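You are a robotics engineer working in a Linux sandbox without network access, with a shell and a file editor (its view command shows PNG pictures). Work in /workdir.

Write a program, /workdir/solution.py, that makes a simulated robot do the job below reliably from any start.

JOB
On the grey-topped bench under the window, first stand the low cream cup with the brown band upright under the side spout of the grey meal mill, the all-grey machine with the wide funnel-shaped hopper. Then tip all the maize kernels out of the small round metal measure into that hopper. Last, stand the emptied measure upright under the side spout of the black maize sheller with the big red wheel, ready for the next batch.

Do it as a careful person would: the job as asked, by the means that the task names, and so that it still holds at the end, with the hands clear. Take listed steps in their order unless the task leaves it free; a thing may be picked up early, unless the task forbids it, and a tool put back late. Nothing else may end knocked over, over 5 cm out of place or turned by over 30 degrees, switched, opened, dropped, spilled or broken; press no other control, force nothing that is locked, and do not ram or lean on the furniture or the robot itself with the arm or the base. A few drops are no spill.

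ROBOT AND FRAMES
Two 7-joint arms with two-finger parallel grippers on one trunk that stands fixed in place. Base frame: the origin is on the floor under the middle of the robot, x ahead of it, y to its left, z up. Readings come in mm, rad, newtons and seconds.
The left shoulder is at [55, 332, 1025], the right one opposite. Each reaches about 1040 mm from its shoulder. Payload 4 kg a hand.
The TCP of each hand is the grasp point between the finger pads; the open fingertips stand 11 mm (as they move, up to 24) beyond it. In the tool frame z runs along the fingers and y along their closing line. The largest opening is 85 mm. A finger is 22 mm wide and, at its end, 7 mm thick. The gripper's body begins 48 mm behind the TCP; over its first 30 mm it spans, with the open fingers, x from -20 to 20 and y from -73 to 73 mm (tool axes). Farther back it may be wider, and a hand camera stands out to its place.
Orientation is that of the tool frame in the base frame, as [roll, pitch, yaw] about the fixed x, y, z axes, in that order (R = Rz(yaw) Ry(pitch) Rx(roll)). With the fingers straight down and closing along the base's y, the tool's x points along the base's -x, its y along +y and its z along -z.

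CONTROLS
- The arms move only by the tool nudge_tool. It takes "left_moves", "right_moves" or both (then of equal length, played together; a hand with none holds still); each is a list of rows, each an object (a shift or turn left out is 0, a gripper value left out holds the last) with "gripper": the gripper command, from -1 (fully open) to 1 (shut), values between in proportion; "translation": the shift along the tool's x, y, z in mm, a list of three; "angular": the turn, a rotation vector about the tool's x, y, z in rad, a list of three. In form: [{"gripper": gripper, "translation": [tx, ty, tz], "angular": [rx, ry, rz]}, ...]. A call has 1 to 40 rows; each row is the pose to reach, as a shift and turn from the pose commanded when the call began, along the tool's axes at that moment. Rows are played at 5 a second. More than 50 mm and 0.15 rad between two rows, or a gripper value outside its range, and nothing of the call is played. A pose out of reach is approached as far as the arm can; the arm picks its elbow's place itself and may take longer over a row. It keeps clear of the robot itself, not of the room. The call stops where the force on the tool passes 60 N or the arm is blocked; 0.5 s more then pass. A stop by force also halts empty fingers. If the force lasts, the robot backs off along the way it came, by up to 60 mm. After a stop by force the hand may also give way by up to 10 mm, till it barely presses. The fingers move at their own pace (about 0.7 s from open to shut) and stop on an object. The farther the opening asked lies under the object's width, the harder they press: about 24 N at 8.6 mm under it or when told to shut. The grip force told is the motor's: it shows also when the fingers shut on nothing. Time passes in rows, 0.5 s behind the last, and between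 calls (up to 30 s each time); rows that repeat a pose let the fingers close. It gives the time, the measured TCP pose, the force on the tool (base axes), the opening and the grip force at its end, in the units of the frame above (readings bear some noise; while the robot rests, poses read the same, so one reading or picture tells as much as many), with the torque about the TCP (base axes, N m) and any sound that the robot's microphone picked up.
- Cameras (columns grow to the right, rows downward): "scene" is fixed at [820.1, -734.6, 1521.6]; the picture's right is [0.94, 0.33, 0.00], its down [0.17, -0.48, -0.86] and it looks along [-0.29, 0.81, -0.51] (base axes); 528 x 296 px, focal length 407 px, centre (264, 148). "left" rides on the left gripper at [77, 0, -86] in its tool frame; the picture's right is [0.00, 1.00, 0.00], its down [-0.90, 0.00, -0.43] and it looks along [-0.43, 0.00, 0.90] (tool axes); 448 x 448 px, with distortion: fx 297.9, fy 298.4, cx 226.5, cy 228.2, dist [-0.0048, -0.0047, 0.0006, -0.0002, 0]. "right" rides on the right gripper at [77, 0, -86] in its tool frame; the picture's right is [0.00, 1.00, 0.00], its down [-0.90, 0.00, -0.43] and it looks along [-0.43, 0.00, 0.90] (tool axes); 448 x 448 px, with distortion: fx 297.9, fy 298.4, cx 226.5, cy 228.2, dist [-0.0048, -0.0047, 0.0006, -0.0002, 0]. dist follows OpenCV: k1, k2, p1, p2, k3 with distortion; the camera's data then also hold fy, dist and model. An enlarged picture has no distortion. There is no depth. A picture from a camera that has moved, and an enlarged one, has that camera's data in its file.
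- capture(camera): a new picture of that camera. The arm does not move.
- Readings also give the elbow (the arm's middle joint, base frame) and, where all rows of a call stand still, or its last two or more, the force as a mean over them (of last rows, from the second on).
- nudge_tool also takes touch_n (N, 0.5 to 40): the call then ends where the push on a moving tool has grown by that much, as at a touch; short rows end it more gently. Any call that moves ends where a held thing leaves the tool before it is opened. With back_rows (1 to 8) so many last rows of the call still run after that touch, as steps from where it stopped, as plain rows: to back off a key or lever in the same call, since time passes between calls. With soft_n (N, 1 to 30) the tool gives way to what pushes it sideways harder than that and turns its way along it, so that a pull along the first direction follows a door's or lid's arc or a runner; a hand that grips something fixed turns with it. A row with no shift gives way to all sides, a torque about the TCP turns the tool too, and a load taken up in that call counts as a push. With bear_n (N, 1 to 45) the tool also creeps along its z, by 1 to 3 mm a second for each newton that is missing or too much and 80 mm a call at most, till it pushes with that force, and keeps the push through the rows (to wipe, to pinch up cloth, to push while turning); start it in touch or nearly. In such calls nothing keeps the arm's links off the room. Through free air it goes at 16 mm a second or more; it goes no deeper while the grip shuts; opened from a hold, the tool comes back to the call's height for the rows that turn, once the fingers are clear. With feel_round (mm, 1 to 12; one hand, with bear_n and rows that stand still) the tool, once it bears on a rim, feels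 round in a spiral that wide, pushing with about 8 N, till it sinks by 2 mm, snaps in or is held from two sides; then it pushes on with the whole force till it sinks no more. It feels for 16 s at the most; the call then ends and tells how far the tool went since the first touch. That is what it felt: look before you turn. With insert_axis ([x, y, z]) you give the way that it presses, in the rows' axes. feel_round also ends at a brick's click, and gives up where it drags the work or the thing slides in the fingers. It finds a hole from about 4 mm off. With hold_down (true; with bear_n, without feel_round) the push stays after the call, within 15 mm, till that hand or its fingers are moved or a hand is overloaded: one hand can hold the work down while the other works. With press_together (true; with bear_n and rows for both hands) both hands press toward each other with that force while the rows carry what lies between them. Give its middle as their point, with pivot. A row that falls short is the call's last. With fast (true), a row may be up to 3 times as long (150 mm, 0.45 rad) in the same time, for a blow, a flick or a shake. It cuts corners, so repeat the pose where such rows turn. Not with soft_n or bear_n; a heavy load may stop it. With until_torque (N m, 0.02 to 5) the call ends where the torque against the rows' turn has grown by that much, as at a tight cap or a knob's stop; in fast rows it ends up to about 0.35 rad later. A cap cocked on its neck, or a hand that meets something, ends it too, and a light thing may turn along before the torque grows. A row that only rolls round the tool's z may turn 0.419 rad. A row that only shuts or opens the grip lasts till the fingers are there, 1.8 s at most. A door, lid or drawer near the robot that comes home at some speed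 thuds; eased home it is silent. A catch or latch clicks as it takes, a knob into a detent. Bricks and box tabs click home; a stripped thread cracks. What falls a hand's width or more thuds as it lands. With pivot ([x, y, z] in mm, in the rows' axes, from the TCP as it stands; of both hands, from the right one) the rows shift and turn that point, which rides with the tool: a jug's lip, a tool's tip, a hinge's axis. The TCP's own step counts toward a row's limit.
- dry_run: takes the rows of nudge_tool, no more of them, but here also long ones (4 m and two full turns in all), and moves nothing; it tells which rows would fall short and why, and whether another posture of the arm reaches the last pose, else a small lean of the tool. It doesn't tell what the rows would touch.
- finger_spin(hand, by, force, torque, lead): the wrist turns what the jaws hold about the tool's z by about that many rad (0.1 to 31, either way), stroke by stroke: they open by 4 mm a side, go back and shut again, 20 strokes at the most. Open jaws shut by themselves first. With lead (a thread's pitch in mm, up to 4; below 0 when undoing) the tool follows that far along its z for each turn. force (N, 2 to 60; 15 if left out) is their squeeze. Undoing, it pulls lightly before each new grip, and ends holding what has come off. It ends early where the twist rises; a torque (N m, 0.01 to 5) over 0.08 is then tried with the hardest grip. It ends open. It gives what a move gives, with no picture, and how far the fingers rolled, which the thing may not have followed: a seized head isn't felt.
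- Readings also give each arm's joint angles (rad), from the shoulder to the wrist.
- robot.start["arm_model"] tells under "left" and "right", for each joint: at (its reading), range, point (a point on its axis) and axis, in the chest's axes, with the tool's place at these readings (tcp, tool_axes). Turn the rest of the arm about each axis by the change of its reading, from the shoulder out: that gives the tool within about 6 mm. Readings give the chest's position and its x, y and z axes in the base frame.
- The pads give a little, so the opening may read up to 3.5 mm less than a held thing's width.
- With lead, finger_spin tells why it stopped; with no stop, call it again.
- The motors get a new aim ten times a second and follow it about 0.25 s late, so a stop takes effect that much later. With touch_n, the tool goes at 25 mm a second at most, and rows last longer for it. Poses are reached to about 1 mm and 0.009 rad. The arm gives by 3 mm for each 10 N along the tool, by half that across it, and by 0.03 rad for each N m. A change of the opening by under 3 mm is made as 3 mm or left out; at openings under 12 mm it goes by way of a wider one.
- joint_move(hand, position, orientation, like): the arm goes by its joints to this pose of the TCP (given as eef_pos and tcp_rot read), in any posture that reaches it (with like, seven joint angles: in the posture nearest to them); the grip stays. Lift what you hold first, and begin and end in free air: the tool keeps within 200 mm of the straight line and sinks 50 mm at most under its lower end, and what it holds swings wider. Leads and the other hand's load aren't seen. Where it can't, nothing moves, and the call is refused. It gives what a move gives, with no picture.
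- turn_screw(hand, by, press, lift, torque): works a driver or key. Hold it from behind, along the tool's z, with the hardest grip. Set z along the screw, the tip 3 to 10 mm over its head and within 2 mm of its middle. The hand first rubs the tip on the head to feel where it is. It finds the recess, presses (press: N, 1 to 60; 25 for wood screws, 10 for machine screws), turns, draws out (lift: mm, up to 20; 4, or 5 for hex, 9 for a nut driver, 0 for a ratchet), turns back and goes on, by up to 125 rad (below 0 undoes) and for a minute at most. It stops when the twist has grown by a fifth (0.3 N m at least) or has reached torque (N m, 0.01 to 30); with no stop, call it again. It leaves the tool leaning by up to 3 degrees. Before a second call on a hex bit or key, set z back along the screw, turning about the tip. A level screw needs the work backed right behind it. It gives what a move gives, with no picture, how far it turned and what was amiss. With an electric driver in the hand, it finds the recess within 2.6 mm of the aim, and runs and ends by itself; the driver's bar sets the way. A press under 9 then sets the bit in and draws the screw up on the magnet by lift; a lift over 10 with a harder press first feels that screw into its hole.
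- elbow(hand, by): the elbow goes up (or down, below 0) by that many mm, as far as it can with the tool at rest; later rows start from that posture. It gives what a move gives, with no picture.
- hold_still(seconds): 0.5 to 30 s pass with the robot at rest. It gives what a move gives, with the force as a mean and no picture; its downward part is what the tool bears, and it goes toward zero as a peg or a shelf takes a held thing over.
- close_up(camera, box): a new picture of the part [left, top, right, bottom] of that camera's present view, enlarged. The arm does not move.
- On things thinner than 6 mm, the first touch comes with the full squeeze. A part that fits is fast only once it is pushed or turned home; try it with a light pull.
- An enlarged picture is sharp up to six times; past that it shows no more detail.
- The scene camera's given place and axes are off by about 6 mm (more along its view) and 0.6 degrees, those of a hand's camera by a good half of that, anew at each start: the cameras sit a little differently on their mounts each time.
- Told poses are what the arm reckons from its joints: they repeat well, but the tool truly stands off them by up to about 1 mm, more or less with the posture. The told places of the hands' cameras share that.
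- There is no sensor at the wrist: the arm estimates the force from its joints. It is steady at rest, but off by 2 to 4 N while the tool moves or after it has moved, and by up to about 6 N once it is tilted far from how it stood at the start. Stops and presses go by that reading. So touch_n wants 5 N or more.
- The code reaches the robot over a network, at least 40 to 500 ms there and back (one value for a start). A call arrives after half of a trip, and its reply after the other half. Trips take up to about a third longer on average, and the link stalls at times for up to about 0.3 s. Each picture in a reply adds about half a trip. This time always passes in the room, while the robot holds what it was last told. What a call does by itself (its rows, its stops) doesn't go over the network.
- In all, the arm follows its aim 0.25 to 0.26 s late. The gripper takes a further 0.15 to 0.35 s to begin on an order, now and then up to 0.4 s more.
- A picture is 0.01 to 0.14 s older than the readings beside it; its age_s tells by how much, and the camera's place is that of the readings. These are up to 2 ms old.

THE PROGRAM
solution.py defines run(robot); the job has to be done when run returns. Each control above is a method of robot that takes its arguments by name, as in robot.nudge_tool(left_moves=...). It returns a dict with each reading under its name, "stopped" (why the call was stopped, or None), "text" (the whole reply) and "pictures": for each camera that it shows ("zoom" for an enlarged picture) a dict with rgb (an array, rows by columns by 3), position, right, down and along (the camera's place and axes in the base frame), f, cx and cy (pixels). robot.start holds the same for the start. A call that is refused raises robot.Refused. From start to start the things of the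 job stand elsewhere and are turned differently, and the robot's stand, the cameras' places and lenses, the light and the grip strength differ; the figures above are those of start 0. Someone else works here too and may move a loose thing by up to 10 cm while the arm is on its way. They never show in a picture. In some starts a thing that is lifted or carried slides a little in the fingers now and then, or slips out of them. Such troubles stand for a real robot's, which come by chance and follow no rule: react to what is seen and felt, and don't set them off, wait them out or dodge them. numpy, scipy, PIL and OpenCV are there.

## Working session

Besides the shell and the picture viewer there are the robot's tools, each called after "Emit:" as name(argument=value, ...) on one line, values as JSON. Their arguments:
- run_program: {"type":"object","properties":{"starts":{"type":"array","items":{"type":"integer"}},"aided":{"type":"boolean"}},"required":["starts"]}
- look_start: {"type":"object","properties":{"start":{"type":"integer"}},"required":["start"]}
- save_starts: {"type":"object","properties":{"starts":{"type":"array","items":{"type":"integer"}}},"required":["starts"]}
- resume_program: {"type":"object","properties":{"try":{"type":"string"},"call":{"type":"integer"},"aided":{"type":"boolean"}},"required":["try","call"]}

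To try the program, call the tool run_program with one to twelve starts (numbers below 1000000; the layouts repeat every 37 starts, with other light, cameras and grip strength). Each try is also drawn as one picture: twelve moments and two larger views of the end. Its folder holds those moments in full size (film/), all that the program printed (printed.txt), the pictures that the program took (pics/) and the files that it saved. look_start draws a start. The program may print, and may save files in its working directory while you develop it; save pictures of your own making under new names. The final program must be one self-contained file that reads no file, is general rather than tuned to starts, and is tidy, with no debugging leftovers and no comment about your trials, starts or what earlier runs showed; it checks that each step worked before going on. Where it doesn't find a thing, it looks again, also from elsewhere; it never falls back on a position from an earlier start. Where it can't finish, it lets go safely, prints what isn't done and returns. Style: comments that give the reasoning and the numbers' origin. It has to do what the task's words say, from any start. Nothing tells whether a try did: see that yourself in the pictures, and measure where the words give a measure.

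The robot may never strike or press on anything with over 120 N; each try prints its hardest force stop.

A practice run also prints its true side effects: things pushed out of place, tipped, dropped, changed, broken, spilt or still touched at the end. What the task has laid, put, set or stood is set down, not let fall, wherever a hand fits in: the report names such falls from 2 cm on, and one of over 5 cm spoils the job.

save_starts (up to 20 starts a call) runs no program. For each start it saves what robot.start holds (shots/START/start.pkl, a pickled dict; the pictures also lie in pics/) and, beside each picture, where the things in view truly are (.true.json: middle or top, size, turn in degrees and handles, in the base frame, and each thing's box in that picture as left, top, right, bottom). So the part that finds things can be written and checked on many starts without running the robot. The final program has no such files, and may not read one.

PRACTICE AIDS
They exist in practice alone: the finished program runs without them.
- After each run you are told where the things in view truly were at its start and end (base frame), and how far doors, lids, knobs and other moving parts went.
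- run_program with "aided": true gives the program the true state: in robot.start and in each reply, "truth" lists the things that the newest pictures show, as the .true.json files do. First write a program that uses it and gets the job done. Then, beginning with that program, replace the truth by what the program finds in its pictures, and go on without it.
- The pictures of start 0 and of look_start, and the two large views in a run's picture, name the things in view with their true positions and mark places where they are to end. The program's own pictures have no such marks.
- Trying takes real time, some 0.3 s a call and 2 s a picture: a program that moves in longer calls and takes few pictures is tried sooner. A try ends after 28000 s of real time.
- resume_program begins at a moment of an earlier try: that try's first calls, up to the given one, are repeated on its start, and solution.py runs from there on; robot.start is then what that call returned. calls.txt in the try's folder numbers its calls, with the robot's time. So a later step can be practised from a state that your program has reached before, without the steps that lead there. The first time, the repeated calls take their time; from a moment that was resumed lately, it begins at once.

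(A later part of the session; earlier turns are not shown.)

```bash
cd /workdir/dev; cat src/a_head.py src/b_see.py
```

```text
"""Cup under the meal mill's spout, kernels into its hopper, measure under the sheller's spout.

The scene camera finds the machines roughly; a hand's camera then measures them and finds both vessels.
Each vessel is pinched by its wall, carried upright along a planned way, and set down by touch. `run` always
does the first step that isn't known to be done, so a vessel that is moved or slips out is simply taken again.
"""
from contextlib import suppress
from copy import copy
from dataclasses import dataclass, field, replace
from functools import partial
from itertools import islice, product

import cv2
import numpy as np
from scipy import ndimage
from scipy.spatial.transform import Rotation

# ------------------------------------------------------------------------------------------------
# The things of the job. Lengths in mm, angles in rad. Sizes were measured in rectified pictures.
# "Bench axes": origin on the floor under the hopper's axis, u toward the wall, v along the bench
# toward the sheller, z up. Where these axes lie is found anew in the pictures at every start.
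# ------------------------------------------------------------------------------------------------
BENCH_TOP, BENCH_FRONT, WALL = 800.0, -180.0, 420.0
HOPPER_RIM_Z, HOPPER_RADIUS = 1071.0, 64.0
MILL_SPOUT, SHELLER_SPOUT = (0.0, -118.0), (0.0, 250.0)

# What is fixed to the bench, as boxes (half sizes) and cylinders along an axis (radius, half length).
SOLIDS = [
    # meal mill: hopper in three steps, body, grinding disc, column, foot, plate, spout, crank
    ('z', (0, 0, 1052), (65, 20)), ('z', (0, 0, 1022), (54, 12)), ('z', (0, 0, 1000), (36, 14)),
    ('u', (0, 0, 950), (37, 43)), ('v', (0, -40, 950), (50, 16)), ('z', (0, 0, 860), (24, 60)),
    ('z', (0, 0, 820), (37, 20)), ('box', (0, 0, 804), (56, 56, 9)),
    ('v', (0, -88, 932), (16, 34)), ('z', (0, -117, 921), (11, 12)),
    ('u', (-65, 0, 950), (16, 26)), ('box', (-85, 0, 895), (7, 11, 58)), ('u', (-130, 0, 840), (15, 42)),
    # maize sheller: body, inlet, wheel, legs, plate, spout, crank
    ('u', (0, 390, 965), (58, 50)), ('z', (0, 390, 1050), (38, 42)), ('u', (-52, 390, 965), (104, 10)),
    ('box', (0, 390, 860), (20, 50, 60)), ('box', (0, 390, 804), (56, 56, 9)),
    ('v', (0, 293, 950), (17, 45)), ('z', (0, 252, 936), (11, 12)),
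    ('box', (-68, 390, 920), (8, 14, 60)), ('u', (-113, 390, 875), (15, 42)),
    # the third machine, beyond the sheller: bowl, body, spouts, crank
    ('z', (10, 820, 1090), (100, 50)), ('z', (10, 820, 930), (80, 130)), ('box', (10, 830, 890), (70, 180, 90)),
    ('box', (-110, 820, 880), (70, 30, 70)),
    # sausage filler: gear case, barrel, crank; then the maize cobs by the wall
    ('box', (-20, -300, 875), (58, 24, 77)), ('box', (-20, -420, 862), (52, 110, 62)),
    ('box', (-88, -300, 880), (12, 16, 52)), ('u', (-143, -300, 845), (15, 44)),
    ('box', (310, 402, 818), (76, 76, 19)),
    # all that stands on the bench's two ends, and the wall shelves over them with their cheeses and jars
    ('box', (120, -1100, 880), (300, 430, 90)), ('box', (120, 1300, 930), (300, 420, 130)),
    ('box', (300, -1100, 1500), (120, 430, 390)), ('box', (300, 1200, 1500), (120, 580, 310)),
]
# The rest of the room that an arm could reach: the ceiling's beams and the honey extractor in the aisle.
CEILING, EXTRACTOR = 2020.0, ('z', (-1216, 1004, 520), (260, 520))


@dataclass(frozen=True)
class Vessel:
    name: str
    radius: float       # at the rim, mid-wall
    outline: float      # radius of the rim's clearest edge in pictures
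    height: float
    foot: float         # radius of the base
    flare: float        # outward lean of the wall under the rim
    spout: tuple        # where it is to stand, in bench axes


CUP = Vessel('cup', 46.0, 49.3, 59.0, 24.0, 0.17, MILL_SPOUT)
MEASURE = Vessel('measure', 39.0, 39.0, 70.0, 40.0, 0.0, SHELLER_SPOUT)
UP, LEVEL = np.array([0.0, 0.0, 1.0]), np.eye(3)
RANDOM = np.random.default_rng(0)


def unit(v):
    return v / np.linalg.norm(v, axis=-1, keepdims=True)


def turn(axis, angle):
    """Rotation matrices about axis 0, 1 or 2 for an array of angles."""
    angle = np.asarray(angle, float)
    i, j = (axis + 1) % 3, (axis + 2) % 3
    R = np.zeros(angle.shape + (3, 3))
    R[..., axis, axis] = 1
    R[..., i, i] = R[..., j, j] = np.cos(angle)
    R[..., j, i] = np.sin(angle)
    R[..., i, j] = -R[..., j, i]
    return R


def apply(R, v):
    return np.einsum('...ij,...j->...i', R, v)


def inverse(R):
    return np.swapaxes(R, -1, -2)


def heading(angle):
    return np.stack([np.cos(angle), np.sin(angle), np.zeros_like(angle)], -1)


def wrap(angle):
    return (angle + np.pi) % (2 * np.pi) - np.pi


def around(count):
    return np.arange(count) * 2 * np.pi / count


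@dataclass(frozen=True)
class Bench:
    """Where the bench axes lie in the base frame."""
    x: float
    y: float
    yaw: float

    def to_base(self, points):
        return np.asarray(points, float) @ turn(2, self.yaw).T + (self.x, self.y, 0)

    def from_base(self, points):
        return (np.asarray(points, float) - (self.x, self.y, 0)) @ turn(2, self.yaw)


@dataclass
class Placed:
    """A vessel on the bench: the middle of its base, where its handle points, and its axes."""
    vessel: Vessel
    foot: np.ndarray
    handle: float = None
    axes: np.ndarray = field(default_factory=LEVEL.copy)

    @property
    def upright(self):
        return self.axes[2, 2] > 0.9


def on_bench(point):
    return np.array([*point[:2], BENCH_TOP])


def lying_measure(middle, way):
    """The measure on its side with its mouth pointing this way; its own x then points down."""
    foot = on_bench(middle) + MEASURE.foot * UP - heading(way) * MEASURE.height / 2
    return Placed(MEASURE, foot, axes=turn(2, way) @ turn(1, np.pi / 2))


# ------------------------------------------------------------------------------------------------
# Seeing. There is no depth, but the heights of all rims are known, so a rim is found by laying its
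# circle over the picture and asking how well the picture's edges run along it.
# ------------------------------------------------------------------------------------------------
def sample(image, pixels):
    """The image's values at pixels (..., 2); zero outside it."""
    flat = np.float32(pixels).reshape(-1, 2)
    rows = np.resize(flat, (len(flat) // 1024 + 1, 1024, 2))        # remap wants a picture-shaped map
    values = cv2.remap(image, rows, None, cv2.INTER_LINEAR)
    return values.reshape(-1, *image.shape[2:])[:len(flat)].reshape(pixels.shape[:-1] + image.shape[2:])


class View:
    """A picture and its camera; `error` is the camera's true shift and twist, in its own axes."""

    def __init__(self, picture, error=np.zeros(6)):
        told = np.array([picture[name] for name in ('right', 'down', 'along')]).T
        self.eye = picture['position'] + told @ error[:3]
        self.axes = told @ Rotation.from_rotvec(error[3:]).as_matrix()
        self.focal = np.array([picture['f'], picture.get('fy', picture['f'])])
        self.centre = np.array([picture['cx'], picture['cy']]) - 0.5
        self.dist = picture.get('dist', np.zeros(5))
        # Brightness, red over green, green over blue. In logarithms, shade leaves a surface's hue and
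        # its edges' contrast alone; the offset calms the grain in the dark.
        r, g, b = np.log(np.float32(picture['rgb']) + 12).transpose(2, 0, 1)
        self.colour = np.dstack([(r + g + b) / 3, r - g, g - b])
        self.clear = np.ones(r.shape, np.float32)
        self.fields = {}

    def project(self, points):
        local = np.float32(points - self.eye) @ np.float32(self.axes)
        depth = np.maximum(local[..., 2], 1)
        x, y = local[..., 0] / depth, local[..., 1] / depth
        k1, k2, p1, p2, k3 = np.float32(self.dist)
        rr = np.minimum(x * x + y * y, 2)
        gain = 1 + rr * (k1 + rr * (k2 + rr * k3))
        x, y = x * gain + 2 * p1 * x * y + p2 * (rr + 2 * x * x), y * gain + p1 * (rr + 2 * y * y) + 2 * p2 * x * y
        pixels = np.stack([x, y], -1) * np.float32(self.focal) + np.float32(self.centre)
        return np.where(local[..., 2:] > 1, np.clip(pixels, -9999, 9999), -9999)

    def at(self, image, points):
        return sample(image, self.project(points))

    def pixels_per_mm(self, point):
        return self.focal[0] / max((point - self.eye) @ self.axes[:, 2], 50)

    def hide_fingers(self, opening):
        """Leaves out what the hand's own fingers cover: their outline as read off its pictures."""
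        finger = np.array([(-0.04, 0.07), (0.09, 0.07), (0.16, 0.29), (0.42, 0.31), (0.8, 0.6), (0.8, 1), (-0.04, 1)])
        for side in (1, -1):
            outline = (finger + opening / np.array([238, 1400])) * (side, 1)
            cv2.fillPoly(self.clear, [np.int32(outline * self.focal + self.centre)], 0)

    def hide_machines(self, bench, fixtures):
        """Leaves out whatever of the machines stands higher than the vessels' rims."""
        height, width = self.clear.shape
        rows, columns = np.mgrid[0:height:4, 0:width:4] + 1.5
        rays = np.dstack([(np.dstack([columns, rows]) - self.centre) / self.focal, np.ones_like(rows)]) @ self.axes.T
        reach = (np.arange(880, 1150, 8) - self.eye[2]) / np.minimum(rays[..., 2:], -1e-3)
        points = bench.from_base(self.eye + rays[:, :, None] * reach[..., None])
        free = (fixtures.distance(points) > 0) | (reach < 0) | (points[..., 0] > WALL - 10)
        self.clear *= cv2.resize(np.float32(free.all(-1)), (width, height))

    def edges(self, blur):
        """Per pixel the edge's direction, as a doubled angle, with a length that saturates at 1."""
        if blur not in self.fields:
            smooth = cv2.GaussianBlur(self.colour * np.float32([1, 2, 2]), (0, 0), 0.7)
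            dx, dy = (cv2.Sobel(smooth, -1, *order, scale=1 / 8) for order in ((1, 0), (0, 1)))
            tensor = np.dstack([(dx * dx - dy * dy).sum(2), (2 * dx * dy).sum(2), (dx * dx + dy * dy).sum(2)])
            # A slope of 3.5 % per pixel counts half: more than the grain, less than the faintest rim.
            field = tensor[..., :2] / (tensor[..., 2:] + 0.035 ** 2)
            self.fields[blur] = cv2.GaussianBlur(field * self.clear[..., None], (0, 0), blur)
        return self.fields[blur]

    def along(self, curve, blur):
        """How well edges run along curves (..., points, 3): 1 if all the way, about 0 in clutter."""
        pixels = self.project(curve)
        tx, ty = np.moveaxis(unit(np.diff(pixels, axis=-2) + 1e-6), -1, 0)
        field = sample(self.edges(blur), (pixels[..., 1:, :] + pixels[..., :-1, :]) / 2)
        return (field[..., 0] * (ty * ty - tx * tx) - field[..., 1] * 2 * tx * ty).mean(-1)


def circle(radius, pieces=32):
    """A closed level polygon round the origin whose sides' middles lie at this radius."""
    return heading(np.linspace(0, 2 * np.pi, pieces + 1)) * radius / np.cos(np.pi / pieces)


def grid(xs, ys, z):
    return np.stack(np.broadcast_arrays(xs[:, None], ys, z), -1)


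def peaks(places, score, count):
    """The places (rows, columns, 3) at the score's highest local maxima."""
    top = (score == ndimage.maximum_filter(score, 9)) & (score > 0)
    return places[top][np.argsort(-score[top])[:count]]


def climb(score, middle, spread, rounds=12, count=400):
    """The parameters near `middle` with the best score, by sampling round the best so far."""
    middle, cover = np.array(middle, float), np.diag(np.square(spread, dtype=float))
    for _ in range(rounds):
        tries = RANDOM.multivariate_normal(middle, cover, count)
        best = tries[np.argsort(-score(tries))[:count // 10]]
        # The spread is taken about the old middle, so it doesn't shrink while the best still drift.
        cover = 0.7 * (best - middle).T @ (best - middle) / len(best) + 0.3 * cover
        middle = best.mean(0)
    return middle


def lengthwise(u):
    return np.linspace((u, -300, BENCH_TOP), (u, 620, BENCH_TOP), 33)


# Edges that tell where the bench lies, in bench axes, and how much each counts.
HOPPER_RIM = circle(HOPPER_RADIUS - 2) + UP * HOPPER_RIM_Z
INLET_RIM = circle(34.5) + (0, 390, 1092)
LANDMARKS = np.array([HOPPER_RIM, INLET_RIM] + [lengthwise(u) for u in (BENCH_FRONT, 20, 220)])
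LANDMARK_WEIGHTS = np.array([2, 0.8, 0.7, 0.5, 0.5])        # the last two are the seams between the planks
RED_WHEEL = circle(95)[:, [2, 0, 1]] + (-52, 390, 965)
RED_CASE = grid(np.array([-50, -20, 10]), np.array([-300]), 920.0)[:, 0]     # the sausage filler's


def laid(points, poses):
    """Points in bench axes, in the base frame for each of the bench's poses (x, y, yaw)."""
    flat = points.reshape(-1, 3) @ inverse(turn(2, poses[:, 2])) + (poses[:, :3] * (1, 1, 0))[:, None]
    return flat.reshape(-1, *points.shape)


def rough_bench(view):
    """The bench's place from one far view, and how sure that is.

    Every circle that might be the hopper's rim is tried with every turn of the bench about it.
    """
    steps = np.arange(-1200, 1200, 6.0)
    places = grid(steps, steps, HOPPER_RIM_Z)
    rims = peaks(places, view.along(places[:, :, None] + circle(HOPPER_RADIUS - 1, 20), 0.8), 12)
    poses = np.array([(x, y, yaw) for x, y, _ in rims for yaw in around(360)])
    # Paint has red over green 0.35 or more above its green over blue, the floor's tiles 0.15 at most.
    paint = cv2.dilate(np.clip((view.colour[..., 1] - view.colour[..., 2] - 0.15) / 0.2, 0, 1), np.ones((3, 3)))
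    reddish = np.clip((view.colour[..., 1] - 0.15) / 0.15, 0, 1)
    score = view.along(laid(LANDMARKS, poses), 1.5) @ LANDMARK_WEIGHTS
    for image, points, weight in ((paint, RED_WHEEL, 1), (paint, RED_CASE, 0.5),
                                  (reddish, lengthwise(BENCH_FRONT - 80), 0.5),
                                  (reddish, lengthwise(BENCH_FRONT + 40), -0.5)):
        score += weight * view.at(image, laid(points, poses)).mean(-1)
    return Bench(*poses[score.argmax()]), score.max()


def fine_bench(views, bench):
    """The bench's place and the hand camera's error, from views with the hand turned differently.

    The camera's error turns with the hand and the bench doesn't, which tells the two apart.
    Also returns how well the hopper's rim and the sheller's inlet then fit.
    """
    usual = np.array([3, 3, 5, 0.005, 0.005, 0.005])        # the camera's error, as stated for the robot

    def fits(tries, blur):
        points, total = laid(LANDMARKS, tries), 0
        for view in views:
            shift, twist = (tries[:, None, None, k:k + 3] @ view.axes.T for k in (3, 6))
            total += view.along(points - shift - np.cross(twist, points - view.eye), blur) / len(views)
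        return total

    best = np.r_[bench.x, bench.y, bench.yaw, np.zeros(6)]
    for blur, spread in ((4, np.r_[18, 18, 0.02, usual]), (2, np.r_[4, 4, 0.007, usual / 2]),
                         (0.8, np.r_[2, 2, 0.004, usual / 3])):
        best = climb(lambda t: fits(t, blur) @ LANDMARK_WEIGHTS - 0.01 * np.square(t[:, 3:] / usual).sum(1),
                     best, spread)
    return Bench(*best[:3]), best[3:], fits(best[None], 0.8)[0, :2].min()


def rim_of(vessel, pieces=32):
    return circle(vessel.outline, pieces) + UP * vessel.height


def rim_fit(view, rims, blur):
    """How well rims (..., points, 3) fit, judged by their visible part if that is half or more."""
    return view.along(rims, blur) / np.maximum(view.at(view.clear, rims).mean(-1), 0.5)


def tint(view, rim):
    """How the colour inside a rim differs from that of the bench round it."""
    middle = rim.mean(0)
    colours = []
    for scales in ((0.85, 0.6, 0.35), (1.5, 1.8)):
        points = np.concatenate([middle + (rim - middle) * scale for scale in scales])
        points = points[view.at(view.clear, points) > 0.9]
        colours.append(np.median(view.at(view.colour, points), 0) if len(points) > 8 else np.full(3, np.nan))
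    return colours[0] - colours[1]


def looks_like(vessel, brighter, redder, yellower):
    """The cup is cream inside and about as bright as the bench; the measure is a dark well."""
    if vessel is CUP:
        return brighter > -0.6 and 0.04 < yellower < 0.35 and redder < 0.2
    return brighter < -0.15 and (brighter < -0.6 or not 0.06 < yellower < 0.2)


def find_vessel(view, vessel, places, axes=LEVEL, room=None):
    """Where among the places (a grid on the bench) the vessel stands, with its rim's fit; or None.

    To search a whole bench, give the places that have `room` for it. Only then does its colour count:
    where the vessel is expected anyway, shade would mislead.
    """
    rim, rough_rim = rim_of(vessel) @ axes.T, rim_of(vessel, 16) @ axes.T
    # The blur spans the grid's step, and then the rim's thickness.
    scale = view.pixels_per_mm(places.mean((0, 1)))
    coarse, fine = np.clip([1.6 * scale, 0.9 * scale], 0.7, 4)
    fits, found = rim_fit(view, places[:, :, None] + rough_rim, coarse), []
    for place in peaks(places, fits if room is None else fits * room, 5):
        foot = climb(lambda feet: rim_fit(view, feet[:, None] + rim, fine), place, (2, 2, 0), 4, 100)
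        if room is None or looks_like(vessel, *tint(view, foot + rim)):
            found.append((float(rim_fit(view, foot + rim, fine)), foot))
    return max(found, key=lambda pair: pair[0], default=(0, None))


def measure_outline(eye, poses):
    """The edges (poses, 5, 9, 3) that the measure shows; a pose is x, y, heading, and 1 if it lies on its side.

    They are the two halves of its near end, the outer half of its far end, and its two flanks.
    """
    lying = poses[:, 3:] > 0.5
    middle = np.c_[poses[:, :2], BENCH_TOP + np.where(lying, MEASURE.foot, MEASURE.height / 2)]
    axis, sight = np.where(lying, heading(poses[:, 2]), UP), eye - middle
    axis *= np.where((sight * axis).sum(1, keepdims=True) < 0, -1, 1)
    side = np.cross(axis, sight)
    flank = np.arccos(np.minimum(MEASURE.foot / np.linalg.norm(side, axis=1, keepdims=True), 1))
    frame = np.stack([np.cross(unit(side), axis), unit(side), axis], 1)
    run, end = np.linspace(-1, 1, 9), np.ones(9)
    angles = np.stack([flank * run, np.pi + (np.pi - flank) * run, flank * run, flank * end, -flank * end], 1)
    heights = np.array([end, end, -end, run, run])[..., None] * MEASURE.height / 2
    return middle[:, None, None] + (MEASURE.foot * heading(angles) + heights * UP) @ frame[:, None]


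def find_dropped(views, places, room):
    """The measure, standing or lying, at one of the places that have `room` for it; or None.

    This takes several views. In a single one, clutter fits as well as grey metal on the grey bench, and
    the mouth of a lying measure may look just like the rim of a standing one.
    """
    def fit(poses, width):
        total = shown = 0
        for view in views:
            outline = measure_outline(view.eye, poses)
            blur = np.clip(width * view.pixels_per_mm(places.mean((0, 1))), 0.7, 4)
            total += view.along(outline, blur).mean(1)
            shown += view.at(view.clear, outline[:, :, 4]).mean(1)
        return total / np.maximum(shown, 2.5)

    flat, found = places.reshape(-1, 3)[:, :2], []
    for lying, ways in ((0, np.zeros(1)), (1, around(32)[:16])):
        fits = np.array([fit(np.c_[flat, np.tile((way, lying), (len(flat), 1))], 2.5) for way in ways])
        poses = np.c_[flat, ways[fits.argmax(0)], np.full(len(flat), lying)].reshape(*room.shape, 4)
        found += [climb(partial(fit, width=0.9), pose, (3, 3, 0.1, 0), 6, 150)
                  for pose in peaks(poses, fits.max(0).reshape(room.shape) * room, 3)]
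    fits = fit(np.reshape(found, (-1, 4)), 0.9)
    if fits.max(initial=0) < 0.3:        # the measure reaches 0.3 to 0.7, marks and shadows on the bench 0.25
        return None
    x, y, way, lying = found[fits.argmax()]
    if lying < 0.5:
        return Placed(MEASURE, np.array([x, y, BENCH_TOP]))
    return max((lying_measure((x, y), angle) for angle in (way, way + np.pi)),
               key=lambda thing: sum(openness(view, thing) for view in views))


def openness(view, thing):
    """Above zero if what is taken for a lying measure's mouth looks open, below if it looks closed.

    The inside is much darker than the bench and lit from above, which adds up to 1.2 or more. The flat
    base mirrors the bench, and its own shadow low down: 0.7 at most. A grazing view counts less.
    """
    face = thing.foot + grid(np.array([-12, 12]), np.linspace(-30, 30, 9), MEASURE.height) @ thing.axes.T
    upper, lower = view.at(view.colour[..., 0], face)
    bench = np.median(view.at(view.colour[..., 0], on_bench(thing.foot) + circle(120)))
    signs = bench - (upper + lower).min() / 2 + (lower - upper).mean()
    facing = unit(view.eye - face.mean((0, 1))) @ thing.axes[:, 2]
    return np.clip(signs - 0.9, -0.4, 0.4) * max(facing - 0.15, 0) * view.at(view.clear, face).min()


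HANDLE_WAYS = around(120)


def handle_signs(view, foot):
    """For each of HANDLE_WAYS, how much the view looks like the cup's handle pointing that way.

    From above it is a bright bar, 9 mm wide, from the rim to 66 mm off the axis.
    """
    bar = np.linspace((53, 0, 55), (66, 0, 52), 6)
    beside = np.array([0, -4.5, 4.5, -9, 9])[:, None, None] * (0, 1, 0)     # its middle, its edges, the bench
    lines = foot + (bar + beside) @ inverse(turn(2, HANDLE_WAYS))[:, None]
    edges = view.along(lines[:, 1:3], max(0.7, 1.2 * view.pixels_per_mm(foot))).mean(1)
    brightness = view.at(view.colour[..., 0], lines).mean(-1)
    ridge = np.clip((brightness[:, :1] - brightness[:, 3:]) / 0.2, -1, 1).mean(1)
    return (edges + ridge) / 2 * view.at(view.clear, lines).min((1, 2))


def find_shift(view, rim, tcp, rot):
    """How a held vessel has moved in the fingers, and its rim's fit; `rim` is in tool axes.

    Returns a shift and a rotation about the TCP. Between the pads a vessel can slide, and swing about
    their closing line, but hardly move in any other way.
    """
    usual = np.array([4, 2, 4, 0.04, 0.1, 0.04])

    def fit(tries, blur):
        moved = rim @ inverse(Rotation.from_rotvec(tries[:, 3:]).as_matrix()) + tries[:, None, :3]
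        return rim_fit(view, moved @ rot.T + tcp, blur)

    best = np.zeros(6)
    for blur, spread in ((6, 1.2 * usual), (2.5, usual / 2)):
        best = climb(lambda t: fit(t, blur) - 0.005 * np.square(t / usual).sum(1), best, spread, 8)
    return best[:3], Rotation.from_rotvec(best[3:]), fit(best[None], 2.5)[0]


def shows_kernels(view, middle, radius):
    """Whether maize shows through a round, level opening.

    Its green is over its blue by 0.7 or more, that of bare metal by 0.2; a kernel covers 50 mm^2.
    """
    steps = np.arange(-radius, radius)
    points = grid(steps, steps, 0.0)
    points = middle + points[np.linalg.norm(points, axis=-1) < radius - 7]
    return ((view.at(view.colour[..., 2], points) > 0.45) & (view.at(view.clear, points) > 0.9)).sum() > 20
```

```bash
cd /workdir/dev; cat src/c_kin.py
```

```text
# ------------------------------------------------------------------------------------------------
# Arm model and clearance
# ------------------------------------------------------------------------------------------------
class Chain:
    """Kinematics of one arm, for many postures at once."""

    def __init__(self, start, hand):
        model = start['arm_model'][hand]
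        points, axes = np.array(model['point'] + [model['tcp']]), np.array(model['axis'])
        tool = np.array(model['tool_axes']).T
        # Turned back to all-zero readings the arm stands straight up; its axes are then z, y, z, ...
        for i in range(7):
            back = Rotation.from_rotvec(-model['at'][i] * unit(axes[i])).as_matrix()
            points[i + 1:] = (points[i + 1:] - points[i]) @ back.T + points[i]
            axes[i + 1:] = axes[i + 1:] @ back.T
            tool = back @ tool
        self.origin = points[0] + start['chest position']
        self.links = np.diff(points, axis=0)
        self.sign = np.sign(axes.sum(1))
        self.tool = np.round(tool)
        self.low, self.high = np.array(model['range']).T
        self.shoulder = self.origin + UP * self.links[0, 2]

    def frames(self, q):
        """Places (n, 8, 3) and axes (n, 8, 3, 3) of the seven joints and the tool."""
        q = np.atleast_2d(q) * self.sign
        P, F = np.empty((len(q), 8, 3)), np.empty((len(q), 8, 3, 3))
        P[:, 0], R = self.origin, np.eye(3)
        for i in range(7):
            F[:, i] = R = R @ turn(1 if i % 2 else 2, q[:, i])
            P[:, i + 1] = P[:, i] + R @ self.links[i]
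        F[:, 7] = R @ self.tool
        return P, F

    def pose(self, q):
        P, F = self.frames(q)
        return (P[0, 7], F[0, 7]) if np.ndim(q) == 1 else (P[:, 7], F[:, 7])

    def axes(self, F):
        return np.stack([F[:, i, :, 1 if i % 2 else 2] * self.sign[i] for i in range(7)], 1)

    def slack(self, q):
        """Angle left to the nearest joint's end."""
        return np.minimum(q - self.low, self.high - q).min(-1)

    def solve(self, q, pos, rot, rounds=5):
        """The postures next to q that have these tool poses (Newton), and whether they got there."""
        q = np.atleast_2d(q).copy()
        for last in [False] * rounds + [True]:
            P, F = self.frames(q)
            twist = np.cross(F[:, 7], rot, axis=-2).sum(-1) / 2
            # 300 mm, the hand's length, weighs a shift against a turn.
            error = np.concatenate([(pos - P[:, 7]) / 300, twist], 1)
            if last:
                return q, (np.abs(error).max(1) < 0.003) & ((F[:, 7] * rot).sum((1, 2)) > 2.9)
            axes = self.axes(F)
            J = np.concatenate([np.cross(axes, P[:, 7:] - P[:, :7]) / 300, axes], 2)
            step = apply(J, np.linalg.solve(inverse(J) @ J + 1e-4 * np.eye(6), error[..., None])[..., 0])
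            q += step / np.maximum(1, np.abs(step).max(1, keepdims=True) / 0.4)

    def level(self, q, up, ceiling):
        """The postures next to q in which the tool's vector `up` points straight up, under the ceiling."""
        q = np.atleast_2d(q).copy()
        for _ in range(5):
            P, F = self.frames(q)
            now, axes, excess = F[:, 7] @ up, self.axes(F), np.maximum(P[:, 7, 2:] - ceiling, 0)
            rises = np.cross(axes, P[:, 7:] - P[:, :7])[..., 2:] * (excess[:, None] > 0)
            J, error = np.dstack([np.cross(axes, now[:, None]), rises / 300]), np.c_[UP - now, -excess / 300]
            step = apply(J, np.linalg.solve(inverse(J) @ J + 1e-3 * np.eye(4), error[..., None])[..., 0])
            q += step / np.maximum(1, np.abs(step).max(1, keepdims=True) / 0.5)
        return q

    def postures(self, pos, rot, swivels=np.radians([-100, -75, -50, -25, 0, 25, 50, 75, 100])):
        """Postures for the tool poses, with the elbow swung by each swivel from straight up.

        Returns them with the index of their pose. The closed form leaves out the links' small
        side offsets; solve() puts them back in.
        """
        upper, fore, hand = self.links[1:, 2].reshape(3, 2).sum(1)
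        reach = pos - rot[:, :, 2] * hand - self.shoulder
        span = np.linalg.norm(reach, axis=1)
        usable = np.flatnonzero((span < upper + fore - 3) & (span > 250))
        index, swivel, shoulder, wrist = (a.ravel() for a in np.meshgrid(usable, swivels, (1, -1), (1, -1)))
        reach, span = reach[index], span[index, None]
        side = unit(np.cross(reach, UP))
        along = (upper ** 2 - fore ** 2 + span ** 2) / (2 * span)
        out = np.cos(swivel)[:, None] * np.cross(side, unit(reach)) + np.sin(swivel)[:, None] * side
        elbow = along * unit(reach) + np.sqrt(upper ** 2 - along ** 2) * out

        def aim(v, branch):
            return np.arctan2(branch * v[:, 1], branch * v[:, 0]), branch * np.arccos(np.clip(v[:, 2], -1, 1))

        q1, q2 = aim(elbow / upper, shoulder)
        R = turn(2, q1) @ turn(1, q2)
        q3, q4 = aim(apply(inverse(R), (reach - elbow) / fore), 1)
        M = inverse(R @ turn(2, q3) @ turn(1, q4)) @ rot[index] @ self.tool.T
        q5, q6 = aim(M[:, :, 2], wrist)
        q7 = np.arctan2(wrist * M[:, 2, 1], -wrist * M[:, 2, 0])
        q = np.stack([q1, q2, q3, q4, q5, q6, q7], 1) * self.sign
        keep = self.slack(q) > 0
        q, reached = self.solve(q[keep], pos[index[keep]], rot[index[keep]], 3)
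        good = reached & (self.slack(q) > JOINT_SLACK)
        return q[good], index[keep][good]


JOINT_SLACK = 0.08      # kept from the joints' ends: a joint move lands within 0.03 rad of its posture
HANDLE_RADIUS = 18.0
FULL_OPENING = 85.0
OPENING = 34.0          # the fingers pass a wall with 15 mm to spare on each side
FINGERTIP = np.array([-11.0, 0, 24])    # its lower corner when shut, in tool axes: a finger is 22 mm wide

# Balls that cover the arm: (frame, x, y, z, radius). Frames 1 to 4 ride on the links, 7 is the tool.
ARM_BALLS = np.array(
    [(1, 0, 0, 0, 72), (1, 0, 0, 70, 66), (1, 0, 0, 140, 58), (1, 0, 0, 210, 56), (2, 0, 0, 70, 58),
     (2, 0, 0, 140, 68), (2, 0, 0, 210, 76), (3, 0, 0, 70, 64), (3, 0, 0, 140, 54), (3, 0, 0, 200, 50),
     (4, 0, 0, 50, 54), (4, 0, 0, 106, 62), (7, 0, 0, -265, 52)]
    + [(7, 0, 0, z, 42) for z in (-225, -190, -155, -122)]
    + [(7, 0, 0, -80, 28), (7, -42, 0, -108, 28), (7, 82, 0, -105, 24), (7, 55, 0, -115, 18)]
    + [(7, 58, y, -160, 28) for y in (-30, 0, 30)]
    + [(7, 0, side * y, z, r) for side in (-1, 1)
       for y, z, r in ((30, -85, 22), (52, -75, 21), (38, -48, 21), (27, -22, 18), (20, -2, 12), (20, 13, 12))],
    float)


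def solid_distance(points, kind, middle, size):
    offset = np.abs(points - np.float32(middle))
    if kind == 'box':
        beyond = offset - np.float32(size)
    else:
        axis = 'uvz'.index(kind)
        radial = np.hypot(offset[..., axis - 1], offset[..., axis - 2])
        beyond = np.stack([radial - size[0], offset[..., axis] - size[1]], -1)
    return np.sqrt((np.maximum(beyond, 0) ** 2).sum(-1)) + np.minimum(beyond.max(-1), 0)


class Fixtures:
    """Distance to the SOLIDS and the wall, from a 10 mm grid in bench axes; beyond it, that at its edge."""
    CORNER, STEP, SHAPE = np.array([-330, -700, 780]), 10, (77, 182, 52)

    def __init__(self):
        points = np.float32(np.stack(np.indices(self.SHAPE), -1) * self.STEP + self.CORNER)
        self.grid = WALL - points[..., 0]
        for solid in SOLIDS:
            self.grid = np.minimum(self.grid, solid_distance(points, *solid))

    def distance(self, points):
        cells = (points.reshape(-1, 3) - self.CORNER) / self.STEP
        return ndimage.map_coordinates(self.grid, cells.T, order=1, mode='nearest').reshape(points.shape[:-1])


def handle_middle(handle):
    """The cup's handle is a loop under the rim that reaches 75 mm from the axis."""
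    return heading(handle) * 62 + UP * 36


def vessel_balls(vessel, handle=None):
    """Balls (x, y, z, radius) that cover a vessel standing at the origin."""
    ring = heading(around(8))
    balls = [np.c_[ring * (r - 12) + UP * z, np.full(8, 15)]
             for r, z in ((vessel.radius, vessel.height - 13), (vessel.foot, 15))]
    if handle is not None:
        balls.append([(*handle_middle(handle), HANDLE_RADIUS)])
    return np.concatenate(balls)


@dataclass
class Hold:
    """How a vessel sits in the hand: the middle of its base and its axes, in tool axes."""
    vessel: Vessel
    foot: np.ndarray
    axes: np.ndarray
    handle: float = None
    opening: float = 10.0       # of the fingers, when shut on a curved wall

    def tool_pose(self, foot, axes):
        """The tool's poses that give the vessel these poses."""
        rot = axes @ self.axes.T
        return foot - rot @ self.foot, rot

    def lead(self):
        """From the pinch to where the fingers are out of the vessel, in tool axes.

        That is back along them, a little steeper, and 38 mm along the vessel's axis: they reach in by 24.
        """
        back = 0.2 * self.axes[:, 2] - (0, 0, 1)
        return back * 38 / (back @ self.axes[:, 2])

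    def placed(self, foot, yaw):
        return Placed(self.vessel, foot, None if self.handle is None else self.handle + yaw)

    def balls(self):
        balls = vessel_balls(self.vessel, self.handle)
        return np.c_[balls[:, :3] @ self.axes.T + self.foot, balls[:, 3]]


class Space:
    """What one arm has to keep clear of at the moment; `leniency` is added to every clearance."""

    def __init__(self, chain, fixtures, bench, loose, other_arm, hold=None, leniency=0):
        self.chain, self.fixtures, self.bench, self.hold = chain, fixtures, bench, hold
        self.loose, self.other_arm, self.leniency = loose, other_arm, leniency
        self.balls = ARM_BALLS
        if hold is not None:
            carried = hold.balls()
            self.balls = np.r_[ARM_BALLS, np.c_[np.full(len(carried), 7), carried]]
            fingers = (self.balls[:, 3] > -30) & (np.arange(len(self.balls)) < len(ARM_BALLS))
            fingers &= self.balls[:, 0] == 7
            self.balls[fingers, 2] += (hold.opening - OPENING) / 2 * np.sign(self.balls[fingers, 2])

    def unladen(self):
        """The same with the fingers as far apart, but nothing between them."""
        bare = copy(self)
        bare.balls = self.balls[:len(ARM_BALLS)]
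        return bare

    def gap(self, q, standing=False):
        """The least clearance of each posture. With `standing`, the held vessel may be on the bench."""
        P, F = self.chain.frames(q)
        frame, radius = self.balls[:, 0].astype(int), self.balls[:, 4]
        points = np.empty((len(P), len(frame), 3))
        for k in set(frame):
            points[:, frame == k] = P[:, k, None] + self.balls[frame == k, 1:4] @ inverse(F[:, k])
        local = self.bench.from_base(points)
        top = np.hypot(np.maximum(BENCH_FRONT - local[..., 0], 0), np.maximum(local[..., 2] - BENCH_TOP, 0))
        # The bench's height is known exactly, so a vessel may be carried low: 11 mm up counts as close,
        # 17 mm as well clear.
        held = np.s_[len(ARM_BALLS):]
        top[:, held] = np.inf if standing else radius[held] + 5 * (top[:, held] - radius[held] - 10)
        room = np.minimum(CEILING - local[..., 2], solid_distance(local, *EXTRACTOR))
        gaps = np.minimum(np.minimum(top, room), self.fixtures.distance(local))
        for thing in self.loose:
            half, about = thing.vessel.height / 2, (points - thing.foot) @ thing.axes
            gaps = np.minimum(gaps, solid_distance(about, 'z', half * UP, (thing.vessel.radius + 3, half)))
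            if thing.handle is not None:
                gaps = np.minimum(gaps, np.linalg.norm(about - handle_middle(thing.handle), axis=-1) - HANDLE_RADIUS)
        # The robot itself: the plate that bears the arms, the post on it, both arms' feet, the other arm.
        moving = points[:, 3:]
        own = np.minimum(solid_distance(moving, 'box', (45, 0, 700), (128, 462, 42)),
                         solid_distance(moving, 'z', (-45, 0, 1400), (35, 700)))
        own = np.minimum(own, solid_distance(np.abs(moving), 'z', (60, 330, 900), (65, 190)))
        squares = ((moving ** 2).sum(-1)[..., None] + (self.other_arm[:, :3] ** 2).sum(-1)
                   - 2 * moving @ self.other_arm[:, :3].T)
        own = np.minimum(own, (np.sqrt(np.maximum(squares, 0)) - self.other_arm[:, 3]).min(-1))
        upper_arm = np.linalg.norm(points[:, 12:] - points[:, 2, None], axis=-1) - 90
        own[:, 9:] = np.minimum(own[:, 9:], upper_arm)
        gaps[:, 3:] = np.minimum(gaps[:, 3:], own)
        return (gaps - radius).min(1) + self.leniency


def parked_balls(chain, q):
    """A few generous balls (x, y, z, radius) over an arm at rest, its hand and camera included."""
    P, F = chain.frames(q)
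    links = [(*(P[0, int(k)] + F[0, int(k)] @ (x, y, z)), r + 10) for k, x, y, z, r in ARM_BALLS[:13]]
    hand = [(*(P[0, 7] + F[0, 7] @ (x, 0, z)), r) for x, z, r in ((15, -180, 95), (20, -100, 100), (0, -30, 85))]
    return np.array(links + hand)


def pinch(vessel, lean, side):
    """The hold with one finger inside the rim and one outside.

    Both vessels are too wide to be taken across. The fingers point along the vessel's x, `lean` away
    from straight down with the camera on top, and close across the wall on its +y or -y `side`.
    """
    rot = turn(0, -side * vessel.flare) @ turn(1, -lean) @ np.diag([1.0, -1, -1])
    # The fingertip goes 24 mm under the rim, which gives the pads a long lever against the vessel's
    # weight; less with a flat hand, whose pads would otherwise span too much of the curved wall.
    # What they span is centred on the pinch.
    depth = np.interp(lean, np.radians([45, 65]), [24, 17])
    behind, ahead = depth * np.tan(lean), 22 * np.cos(lean)
    on_wall = turn(0, -side * vessel.flare) @ ((behind - ahead) / 2, 0, -depth)
    pos = on_wall + (0, side * (vessel.radius - 2), vessel.height) - rot @ FINGERTIP
    return Hold(vessel, -rot.T @ pos, rot.T)


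def clasp(lean):
    """The hold across the measure's middle, with the fingers `lean` away from pointing at its base.

    It leaves the open fingers only 2.5 mm a side, which will do for a lying measure: that rolls between them.
    """
    rot = turn(1, -lean) @ np.diag([1.0, -1, -1])
    pos = np.array([-4, 0, max(35 + 45 * np.cos(lean), 18)])        # the end nearer to the palm stays off it
    return Hold(MEASURE, -rot.T @ pos, rot.T, opening=FULL_OPENING)
```

```bash
cd /workdir/dev; cat src/d_plan.py src/e_look.py
```

```text
# ------------------------------------------------------------------------------------------------
# Planning. The arms reach between and over the machines and the robot doesn't keep its links off
# the room, so whole postures are planned and then played as short joint moves.
# ------------------------------------------------------------------------------------------------
LEVER = np.array([900, 900, 550, 600, 300, 320, 130.0])     # mm that the hand moves per rad of each joint
LEAST_GAP = 6.0         # the balls are some 5 to 10 mm fatter than the arm, so this still leaves room
WIDE_GAP = 35.0         # kept on the way, wherever the ends of a move allow it
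LIFT = 18.0             # off the bench, yet under both spouts (110 and 125 mm over it)
HOVER = 75.0            # from a clasp up to where the fingers are well over the lying measure
LEANS = np.radians([5, 20, 35, 48, 56, 63, 70])


def stride(a, b):
    return np.linalg.norm((b - a) * LEVER, axis=-1)


class Route:
    """Finds a way between two postures (RRT-Connect, then shortened).

    An upright vessel stays so, and rises no more than `rise` over the way's higher end.
    """

    def __init__(self, space, start, goal, wide, rise):
        self.space, self.chain, self.start, self.goal, self.wide = space, space.chain, start, goal, wide
        self.ends, rots = self.chain.pose(np.array([start, goal]))
        upright = space.hold is not None and rots[0, 2] @ space.hold.axes[:, 2] > 0.9
        self.up = space.hold.axes[:, 2] if upright else None
        self.end_gaps, self.ceiling = space.gap(np.array([start, goal])), self.ends[:, 2].max() + rise

    def free_run(self, q):
        """For lines (..., steps, 7) of finely spaced postures: how many of each are free from its start."""
        flat = q.reshape(-1, 7)
        # Near its ends a way can't be much freer than they are; from there the margin grows.
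        tcp = self.chain.pose(flat)[0]
        away = np.linalg.norm(tcp[:, None] - self.ends, axis=-1)
        need = np.maximum(self.end_gaps - 2 + self.wide / 250 * np.maximum(away - 40, 0),
                          np.minimum(self.end_gaps - 2 + away / 3, LEAST_GAP / 2))
        need = np.minimum(need.min(1), self.wide)
        free = (self.space.gap(flat) >= need) & (self.chain.slack(flat) > JOINT_SLACK / 2)
        free = (free & (tcp[:, 2] < self.ceiling + 10)).reshape(q.shape[:-1])
        free[..., 1:] &= stride(q[..., :-1, :], q[..., 1:, :]) < 60
        free[..., 0] = True
        return np.cumprod(free, -1).sum(-1)

    def toward(self, a, b):
        """The postures from a toward b as far as they are free, and whether they get there."""
        q = np.linspace(a, b, int(stride(a, b) / 14) + 2)
        if self.up is not None:
            q = self.chain.level(q, self.up, self.ceiling)
        count = self.free_run(q)
        return q[:count], count == len(q)

    def spokes(self, node):
        """Straight tool moves on from a node, level or rising: these find the way out of a slot."""
        flat = heading(around(8) + RANDOM.uniform(0, 1))
        directions = np.r_[flat, unit(flat + 0.4 * UP), unit(flat + 1.2 * UP), UP[None]]
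        pos, rot = self.chain.pose(node[-1])
        lines = [np.tile(node[-1], (len(directions), 1))]
        for distance in range(10, 220, 10):
            lines.append(self.chain.solve(lines[-1], pos + distance * directions, rot, 1)[0])
        lines = np.stack(lines, 1)
        counts = self.free_run(lines)
        if self.up is not None:
            counts = np.minimum(counts, np.cumprod(self.chain.pose(lines.reshape(-1, 7))[1][:, 2].dot(self.up)
                                                   .reshape(len(lines), -1) > 0.999, 1).sum(1))
        return [np.r_[node, lines[k, 1:counts[k] * 5 // 6]] for k in np.argsort(-counts)[:10] if counts[k] > 3]

    def search(self, rounds=200):
        way, there = self.toward(self.start, self.goal)
        if there:
            return way
        # A node is the whole way to it from its tree's root.
        trees = [[root[None]] + self.spokes(root[None]) for root in (self.start, self.goal)]

        def grow(tree, target):
            nearest = tree[(stride(np.array([node[-1] for node in tree]), target)
                            * RANDOM.uniform(1, 1.5, len(tree))).argmin()]
            way, there = self.toward(nearest[-1], target)
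            way = way if there else way[:max(1, len(way) * 3 // 4)]
            node = np.r_[nearest, way[1:]]
            if len(way) > 2:
                tree.append(node)
            return node, there

        for k in range(rounds):
            tree, other = trees[k % 2], trees[1 - k % 2]
            if k % 10 in (4, 5):
                tree += self.spokes(tree[RANDOM.integers(len(tree))])
            if k % 4 < 2:
                first = tree[RANDOM.integers(len(tree))]
            else:
                share = RANDOM.uniform(-0.1, 1.1)
                target = self.start + share * (self.goal - self.start) + RANDOM.normal(0, 0.2 + k / rounds, 7)
                first, _ = grow(tree, np.clip(target, self.chain.low + 0.15, self.chain.high - 0.15))
            second, there = grow(other, first[-1])
            if there:
                way = np.r_[first, second[-2::-1]]
                return self.shorten(way[::-1] if k % 2 else way)
        return None

    def shorten(self, way):
        for _ in range(70):
            i, j = np.sort(RANDOM.choice(len(way), 2, replace=False))
            cut, there = self.toward(way[i], way[j])
            if there and stride(cut[:-1], cut[1:]).sum() < stride(way[i:j], way[i + 1:j + 1]).sum() - 1:
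                way = np.r_[way[:i], cut, way[j + 1:]]
        return way

    def waypoints(self, way):
        """Few postures such that straight joint moves between them stay free and close to the way."""
        gaps, picked, i = self.space.gap(way), [], 0
        while i < len(way) - 1:
            reach = np.flatnonzero(np.abs(way[i:] - way[i]).max(1) > 0.7)
            j = max(i + 1, i + reach[0] - 1 if len(reach) else len(way) - 1)
            while j > i + 1:
                straight = np.linspace(way[i], way[j], j - i + 1)
                level = self.up is None or (self.chain.pose(straight)[1] @ self.up)[:, 2].min() > np.cos(0.08)
                least = min(gaps[i:j + 1].min(), self.wide)
                if level and self.space.gap(straight).min() > least - 0.15 * abs(least) - 0.5:
                    break
                j = i + max(1, (j - i) * 3 // 4)
            picked.append(way[j])
            i = j
        return picked


def find_route(space, start, goal, wide=WIDE_GAP, low=False):
    """Waypoints to the goal with as much room as can be had, or None; with `low`, first near the bench."""
    for share, rise in [(1, 25), (0.6, 25), (0.6, 80)] * low + [(1, np.inf), (0.6, np.inf), (0.35, np.inf)]:
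        route = Route(space, start, goal, wide * share, rise)
        way = route.search()
        if way is not None:
            return route.waypoints(way)
    return None


def comfort(chain, q):
    """A bonus, in mm of clearance, for postures in which the arm can follow small corrections."""
    elbow_height = chain.frames(q)[0][:, 3, 2]
    return -(40 * np.maximum(0.3 - chain.slack(q), 0) + 30 * np.maximum(0.55 - q[:, 3], 0)
             + 0.03 * np.maximum(1150 - elbow_height, 0))


@dataclass
class Options:
    """Postures for one step, with the least clearance along that step and a value for each."""
    q: np.ndarray
    gap: np.ndarray
    value: np.ndarray
    detail: np.ndarray

    @classmethod
    def rate(cls, chain, q, gap, detail, bonus=0.0):
        value = 1.6 * np.minimum(gap, 18) + 0.3 * np.clip(gap - 18, 0, 25) + comfort(chain, q) + bonus
        keep = gap >= LEAST_GAP
        return cls(q[keep], gap[keep], value[keep], detail[keep])

    def ranked(self, start, count=3):
        """Indices of the best few, a long way from `start` counted against each."""
        return unlike(self.value - effort(start, self.q), self.q, count)


def effort(a, b):
    """What a move between postures costs, in mm of clearance."""
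    change = np.abs(a - b)
    return 2.5 * change.max(-1) + 0.8 * change.sum(-1)


def unlike(worth, q, count):
    """Indices of the postures of most worth, each well apart from those before it."""
    picked = []
    while len(picked) < count and np.isfinite(worth).any():
        picked.append(worth.argmax())
        worth = np.where(np.abs(q - q[worth.argmax()]).max(1) < 0.45, -np.inf, worth)
    return picked


def pinch_options(empty, laden, hold, foot, axes=LEVEL, yaws=around(72)):
    """Postures for holding a vessel that rests at `foot`; their detail is its yaw about its own axis.

    Each is checked with the hand drawn back out of the vessel and with the vessel lifted.
    """
    chain = empty.chain
    pos, rot = hold.tool_pose(foot, axes @ turn(2, yaws))
    q, index = chain.postures(pos, rot)
    gap = np.where(q[:, 3] > 0.25, empty.gap(q), -np.inf)
    keep = gap >= LEAST_GAP
    q, index = q[keep], index[keep]
    pos, rot, gap = pos[index], rot[index], np.minimum(gap[keep], laden.gap(q, standing=True))
    for space, shift in ((empty, rot @ hold.lead() / 2), (empty, rot @ hold.lead()), (laden, LIFT * UP)):
        moved, reached = chain.solve(q, pos + shift, rot, 4)
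        there = space.gap(moved, standing=True)
        gap = np.where(reached & (chain.slack(moved) > JOINT_SLACK), np.minimum(gap, there), -np.inf)
    return Options.rate(chain, q, gap, yaws[index])


def clasp_options(laden, thing):
    """Postures for clasping the lying measure, from straight above or aslant.

    Each is checked with the open hand drawn back by HOVER along the measure's x, and with the measure lifted.
    """
    chain, axes = laden.chain, thing.axes @ turn(2, np.radians([-36, -24, -12, 0, 12, 24, 36]))
    pos, rot = laden.hold.tool_pose(thing.foot, axes)
    q, index = chain.postures(pos, rot)
    pos, rot, back, gap = pos[index], rot[index], -HOVER * axes[index, :, 0], laden.gap(q, standing=True)
    for space, shift in ((laden.unladen(), back / 2), (laden.unladen(), back), (laden, LIFT * UP)):
        moved, reached = chain.solve(q, pos + shift, rot)
        there = space.gap(moved, standing=True)
        gap = np.where(reached & (chain.slack(moved) > JOINT_SLACK), np.minimum(gap, there), -np.inf)
    return Options.rate(chain, q, gap, index, -8 * np.linalg.norm(back[:, :2], axis=1) / HOVER)


# Kernels begin to run at about 75 degrees; from there the steps are small, so that they trickle.
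TILTS = np.radians([0, 16, 32, 47, 62, 74, 84, 93, 102, 111, 120, 129])


def pour_pose(hold, hopper, style, tilt):
    """Tool poses in a pour. A style is (lip's place on the rim, direction, swing per tilt, extra height)."""
    lip, direction, swing, extra = style.T
    direction = direction + swing * (tilt - np.pi / 2)
    axes = turn(2, direction) @ turn(1, tilt) @ turn(2, -lip)
    # The lip stays 20 mm short of the hopper's axis, as the kernels fly on by about that much. It is as
    # low as the measure's base allows, which hangs under it until the measure lies flat.
    height = 17 + extra + MEASURE.height * max(np.cos(tilt), -0.1) + 10 * (tilt < 1)
    target = hopper - 20 * heading(direction) + height[:, None] * UP
    return hold.tool_pose(target - apply(axes, MEASURE.radius * heading(lip) + MEASURE.height * UP), axes)


def pour_options(space, hopper):
    """Postures from which the held measure can be poured; their detail is the posture at each tilt."""
    chain, hold = space.chain, space.hold
    # The lip lies on the side away from the fingers, so no kernel can lodge on them.
    away = np.sign((hold.axes.T @ hold.foot)[1])
    styles = np.array([(away * lip, direction, away * swing, extra) for lip in np.radians([35, 55, 75])
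                       for direction in around(18) for swing in (0, -0.5) for extra in (0, 12)])
    # The last tilt is the hardest to reach, so the pour is planned backward from it.
    q, index = chain.postures(*pour_pose(hold, hopper, styles, TILTS[-1]), np.radians([-70, -35, 0, 35, 70]))
    steps, styles, gap = q[:, None], styles[index], space.gap(q)
    for tilt in TILTS[-2::-1]:
        steps, styles, gap = (array[gap >= LEAST_GAP] for array in (steps, styles, gap))
        q, reached = chain.solve(steps[:, 0], *pour_pose(hold, hopper, styles, tilt), 4)
        follows = reached & (chain.slack(q) > JOINT_SLACK) & (q[:, 3] > 0.3) & (np.abs(q - steps[:, 0]).max(1) < 0.7)
        gap = np.where(follows, np.minimum(gap, space.gap(q)), -np.inf)
        steps = np.concatenate([q[:, None], steps], 1)
    bonus = (comfort(chain, steps.reshape(-1, 7)).reshape(-1, len(TILTS)).min(1) - 0.4 * styles[:, 3]
             - 2 * np.abs(np.diff(steps, axis=1)).max(2).sum(1))
    return Options.rate(chain, steps[:, 0], gap, steps, bonus)


def handle_room(space, goal, handles):
    """A penalty for each way that the handle of a cup standing at `goal` may point."""
    room = space.fixtures.distance(space.bench.from_base(goal + handle_middle(handles))) - HANDLE_RADIUS
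    return np.where(room < LEAST_GAP + 3, -np.inf, np.minimum(room - 18, 0))


@dataclass
class Plan:
    """One arm's way to take a vessel, perhaps pour it out, and stand it elsewhere."""
    hand: str
    hold: Hold
    stops: list         # postures: at the pinch, at the start of the pour if there is one, at the goal
    result: Placed
    value: float

    @property
    def pours(self):
        return len(self.stops) == 3


def plans_for(hand, start, space_with, thing, goal, hopper=None):
    """Plans for taking `thing`, pouring it out (if a hopper is given) and standing it at `goal`."""
    empty, plans = space_with(None), []
    for lean in LEANS:
        for side in (1, -1):
            hold = pinch(thing.vessel, lean, side)
            laden = space_with(hold)
            yaws = around(72)
            if thing.handle is not None:
                # The outer finger needs an arc of the rim free of the handle; the flatter it lies, the longer.
                ahead, behind = (np.interp(lean, np.radians([30, 56]), (0.65, arc)) for arc in (0.9, 1.2))
                from_pinch = wrap(side * (thing.handle - yaws) - np.pi / 2)
                yaws = yaws[(from_pinch < -ahead) | (from_pinch > behind)]
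            # Only the arm needs room here, however close to something the vessel may stand.
            picks = pinch_options(empty, empty, hold, thing.foot, thing.axes, yaws)
            places = pinch_options(empty, laden, hold, goal) if len(picks.q) else picks
            pours = pour_options(laden, hopper) if len(places.q) and hopper is not None else places
            if not len(pours.q):
                continue
            if hopper is None:
                worth = places.value - effort(picks.q[:, None], places.q)
                if thing.handle is not None:
                    worth += handle_room(empty, goal, thing.handle - picks.detail[:, None] + places.detail)
            else:
                onward = places.value - effort(pours.q[:, None], places.q)
                worth = pours.value + onward.max(1) - effort(picks.q[:, None], pours.q)
            # Around 50 degrees the pads lie deep on the wall and the hand is still clear of the spouts.
            # A flatter hand has more room there, but its shallow pinch lets the vessel creep.
            weakness = 12 * abs(lean - 0.9) + 40 * max(lean - 1, 0)
            total = picks.value - effort(start, picks.q) / 2 + worth.max(1) - weakness
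            for i in unlike(total, picks.q, 2):
                j = worth[i].argmax()
                k = j if hopper is None else onward[j].argmax()
                held = hold if thing.handle is None else replace(hold, handle=thing.handle - picks.detail[i])
                stops = [picks.q[i]] + ([] if hopper is None else [pours.q[j]]) + [places.q[k]]
                plans.append(Plan(hand, held, stops, held.placed(goal, places.detail[k]), total[i]))
    return plans


def shifted(chain, q, shift):
    """The posture next to q with the tool moved by `shift`."""
    pos, rot = chain.pose(q)
    return chain.solve(q, pos + shift, rot)[0][0]


CAMERA_PLACE = np.array([77.0, 0, -86])                     # on the hand, in tool axes
CAMERA_AXES = np.array([[0, 1, 0], [-0.9026, 0, -0.4305], [-0.4305, 0, 0.9026]]).T


def lookouts(space, targets, distances, slant):
    """Postures for looking down on the targets; their detail is the share of them that each shows.

    The camera stands within `distances` of their middle and up to about `slant` off the vertical.
    """
    count = 900
    middle = (targets.min(0) + targets.max(0)) / 2
    back = unit(UP + heading(RANDOM.uniform(0, 2 * np.pi, count)) * np.tan(slant) * np.sqrt(RANDOM.random((count, 1))))
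    eye = middle + back * RANDOM.uniform(*distances, (count, 1))
    right = unit(np.cross(heading(RANDOM.uniform(0, 2 * np.pi, count)), back))
    # The fingers hide the picture's lower corners, so the camera aims a little under the middle.
    axes = np.stack([right, np.cross(right, back), -back], -1) @ turn(0, -RANDOM.uniform(0, 0.35, count))
    rot = axes @ CAMERA_AXES.T
    q, index = space.chain.postures(eye - rot @ CAMERA_PLACE, rot, np.radians([-50, -25, 0, 25, 50]))
    sights = targets - eye[:, None]
    x, y, z = np.moveaxis(sights @ axes, -1, 0)
    framed = (np.abs(x) < 0.68 * z) & (y > -0.7 * z) & (y < np.where(np.abs(x) < 0.27 * z, 0.6, 0.12) * z)
    rays = targets[:, None] - unit(sights)[:, :, None] * np.arange(25, 300, 14)[:, None]
    shown = framed & (space.fixtures.distance(space.bench.from_base(rays)) > -3).all(-1)
    gap = space.gap(q) - 2 * LEAST_GAP
    return Options.rate(space.chain, q, gap, shown.mean(1)[index])
```

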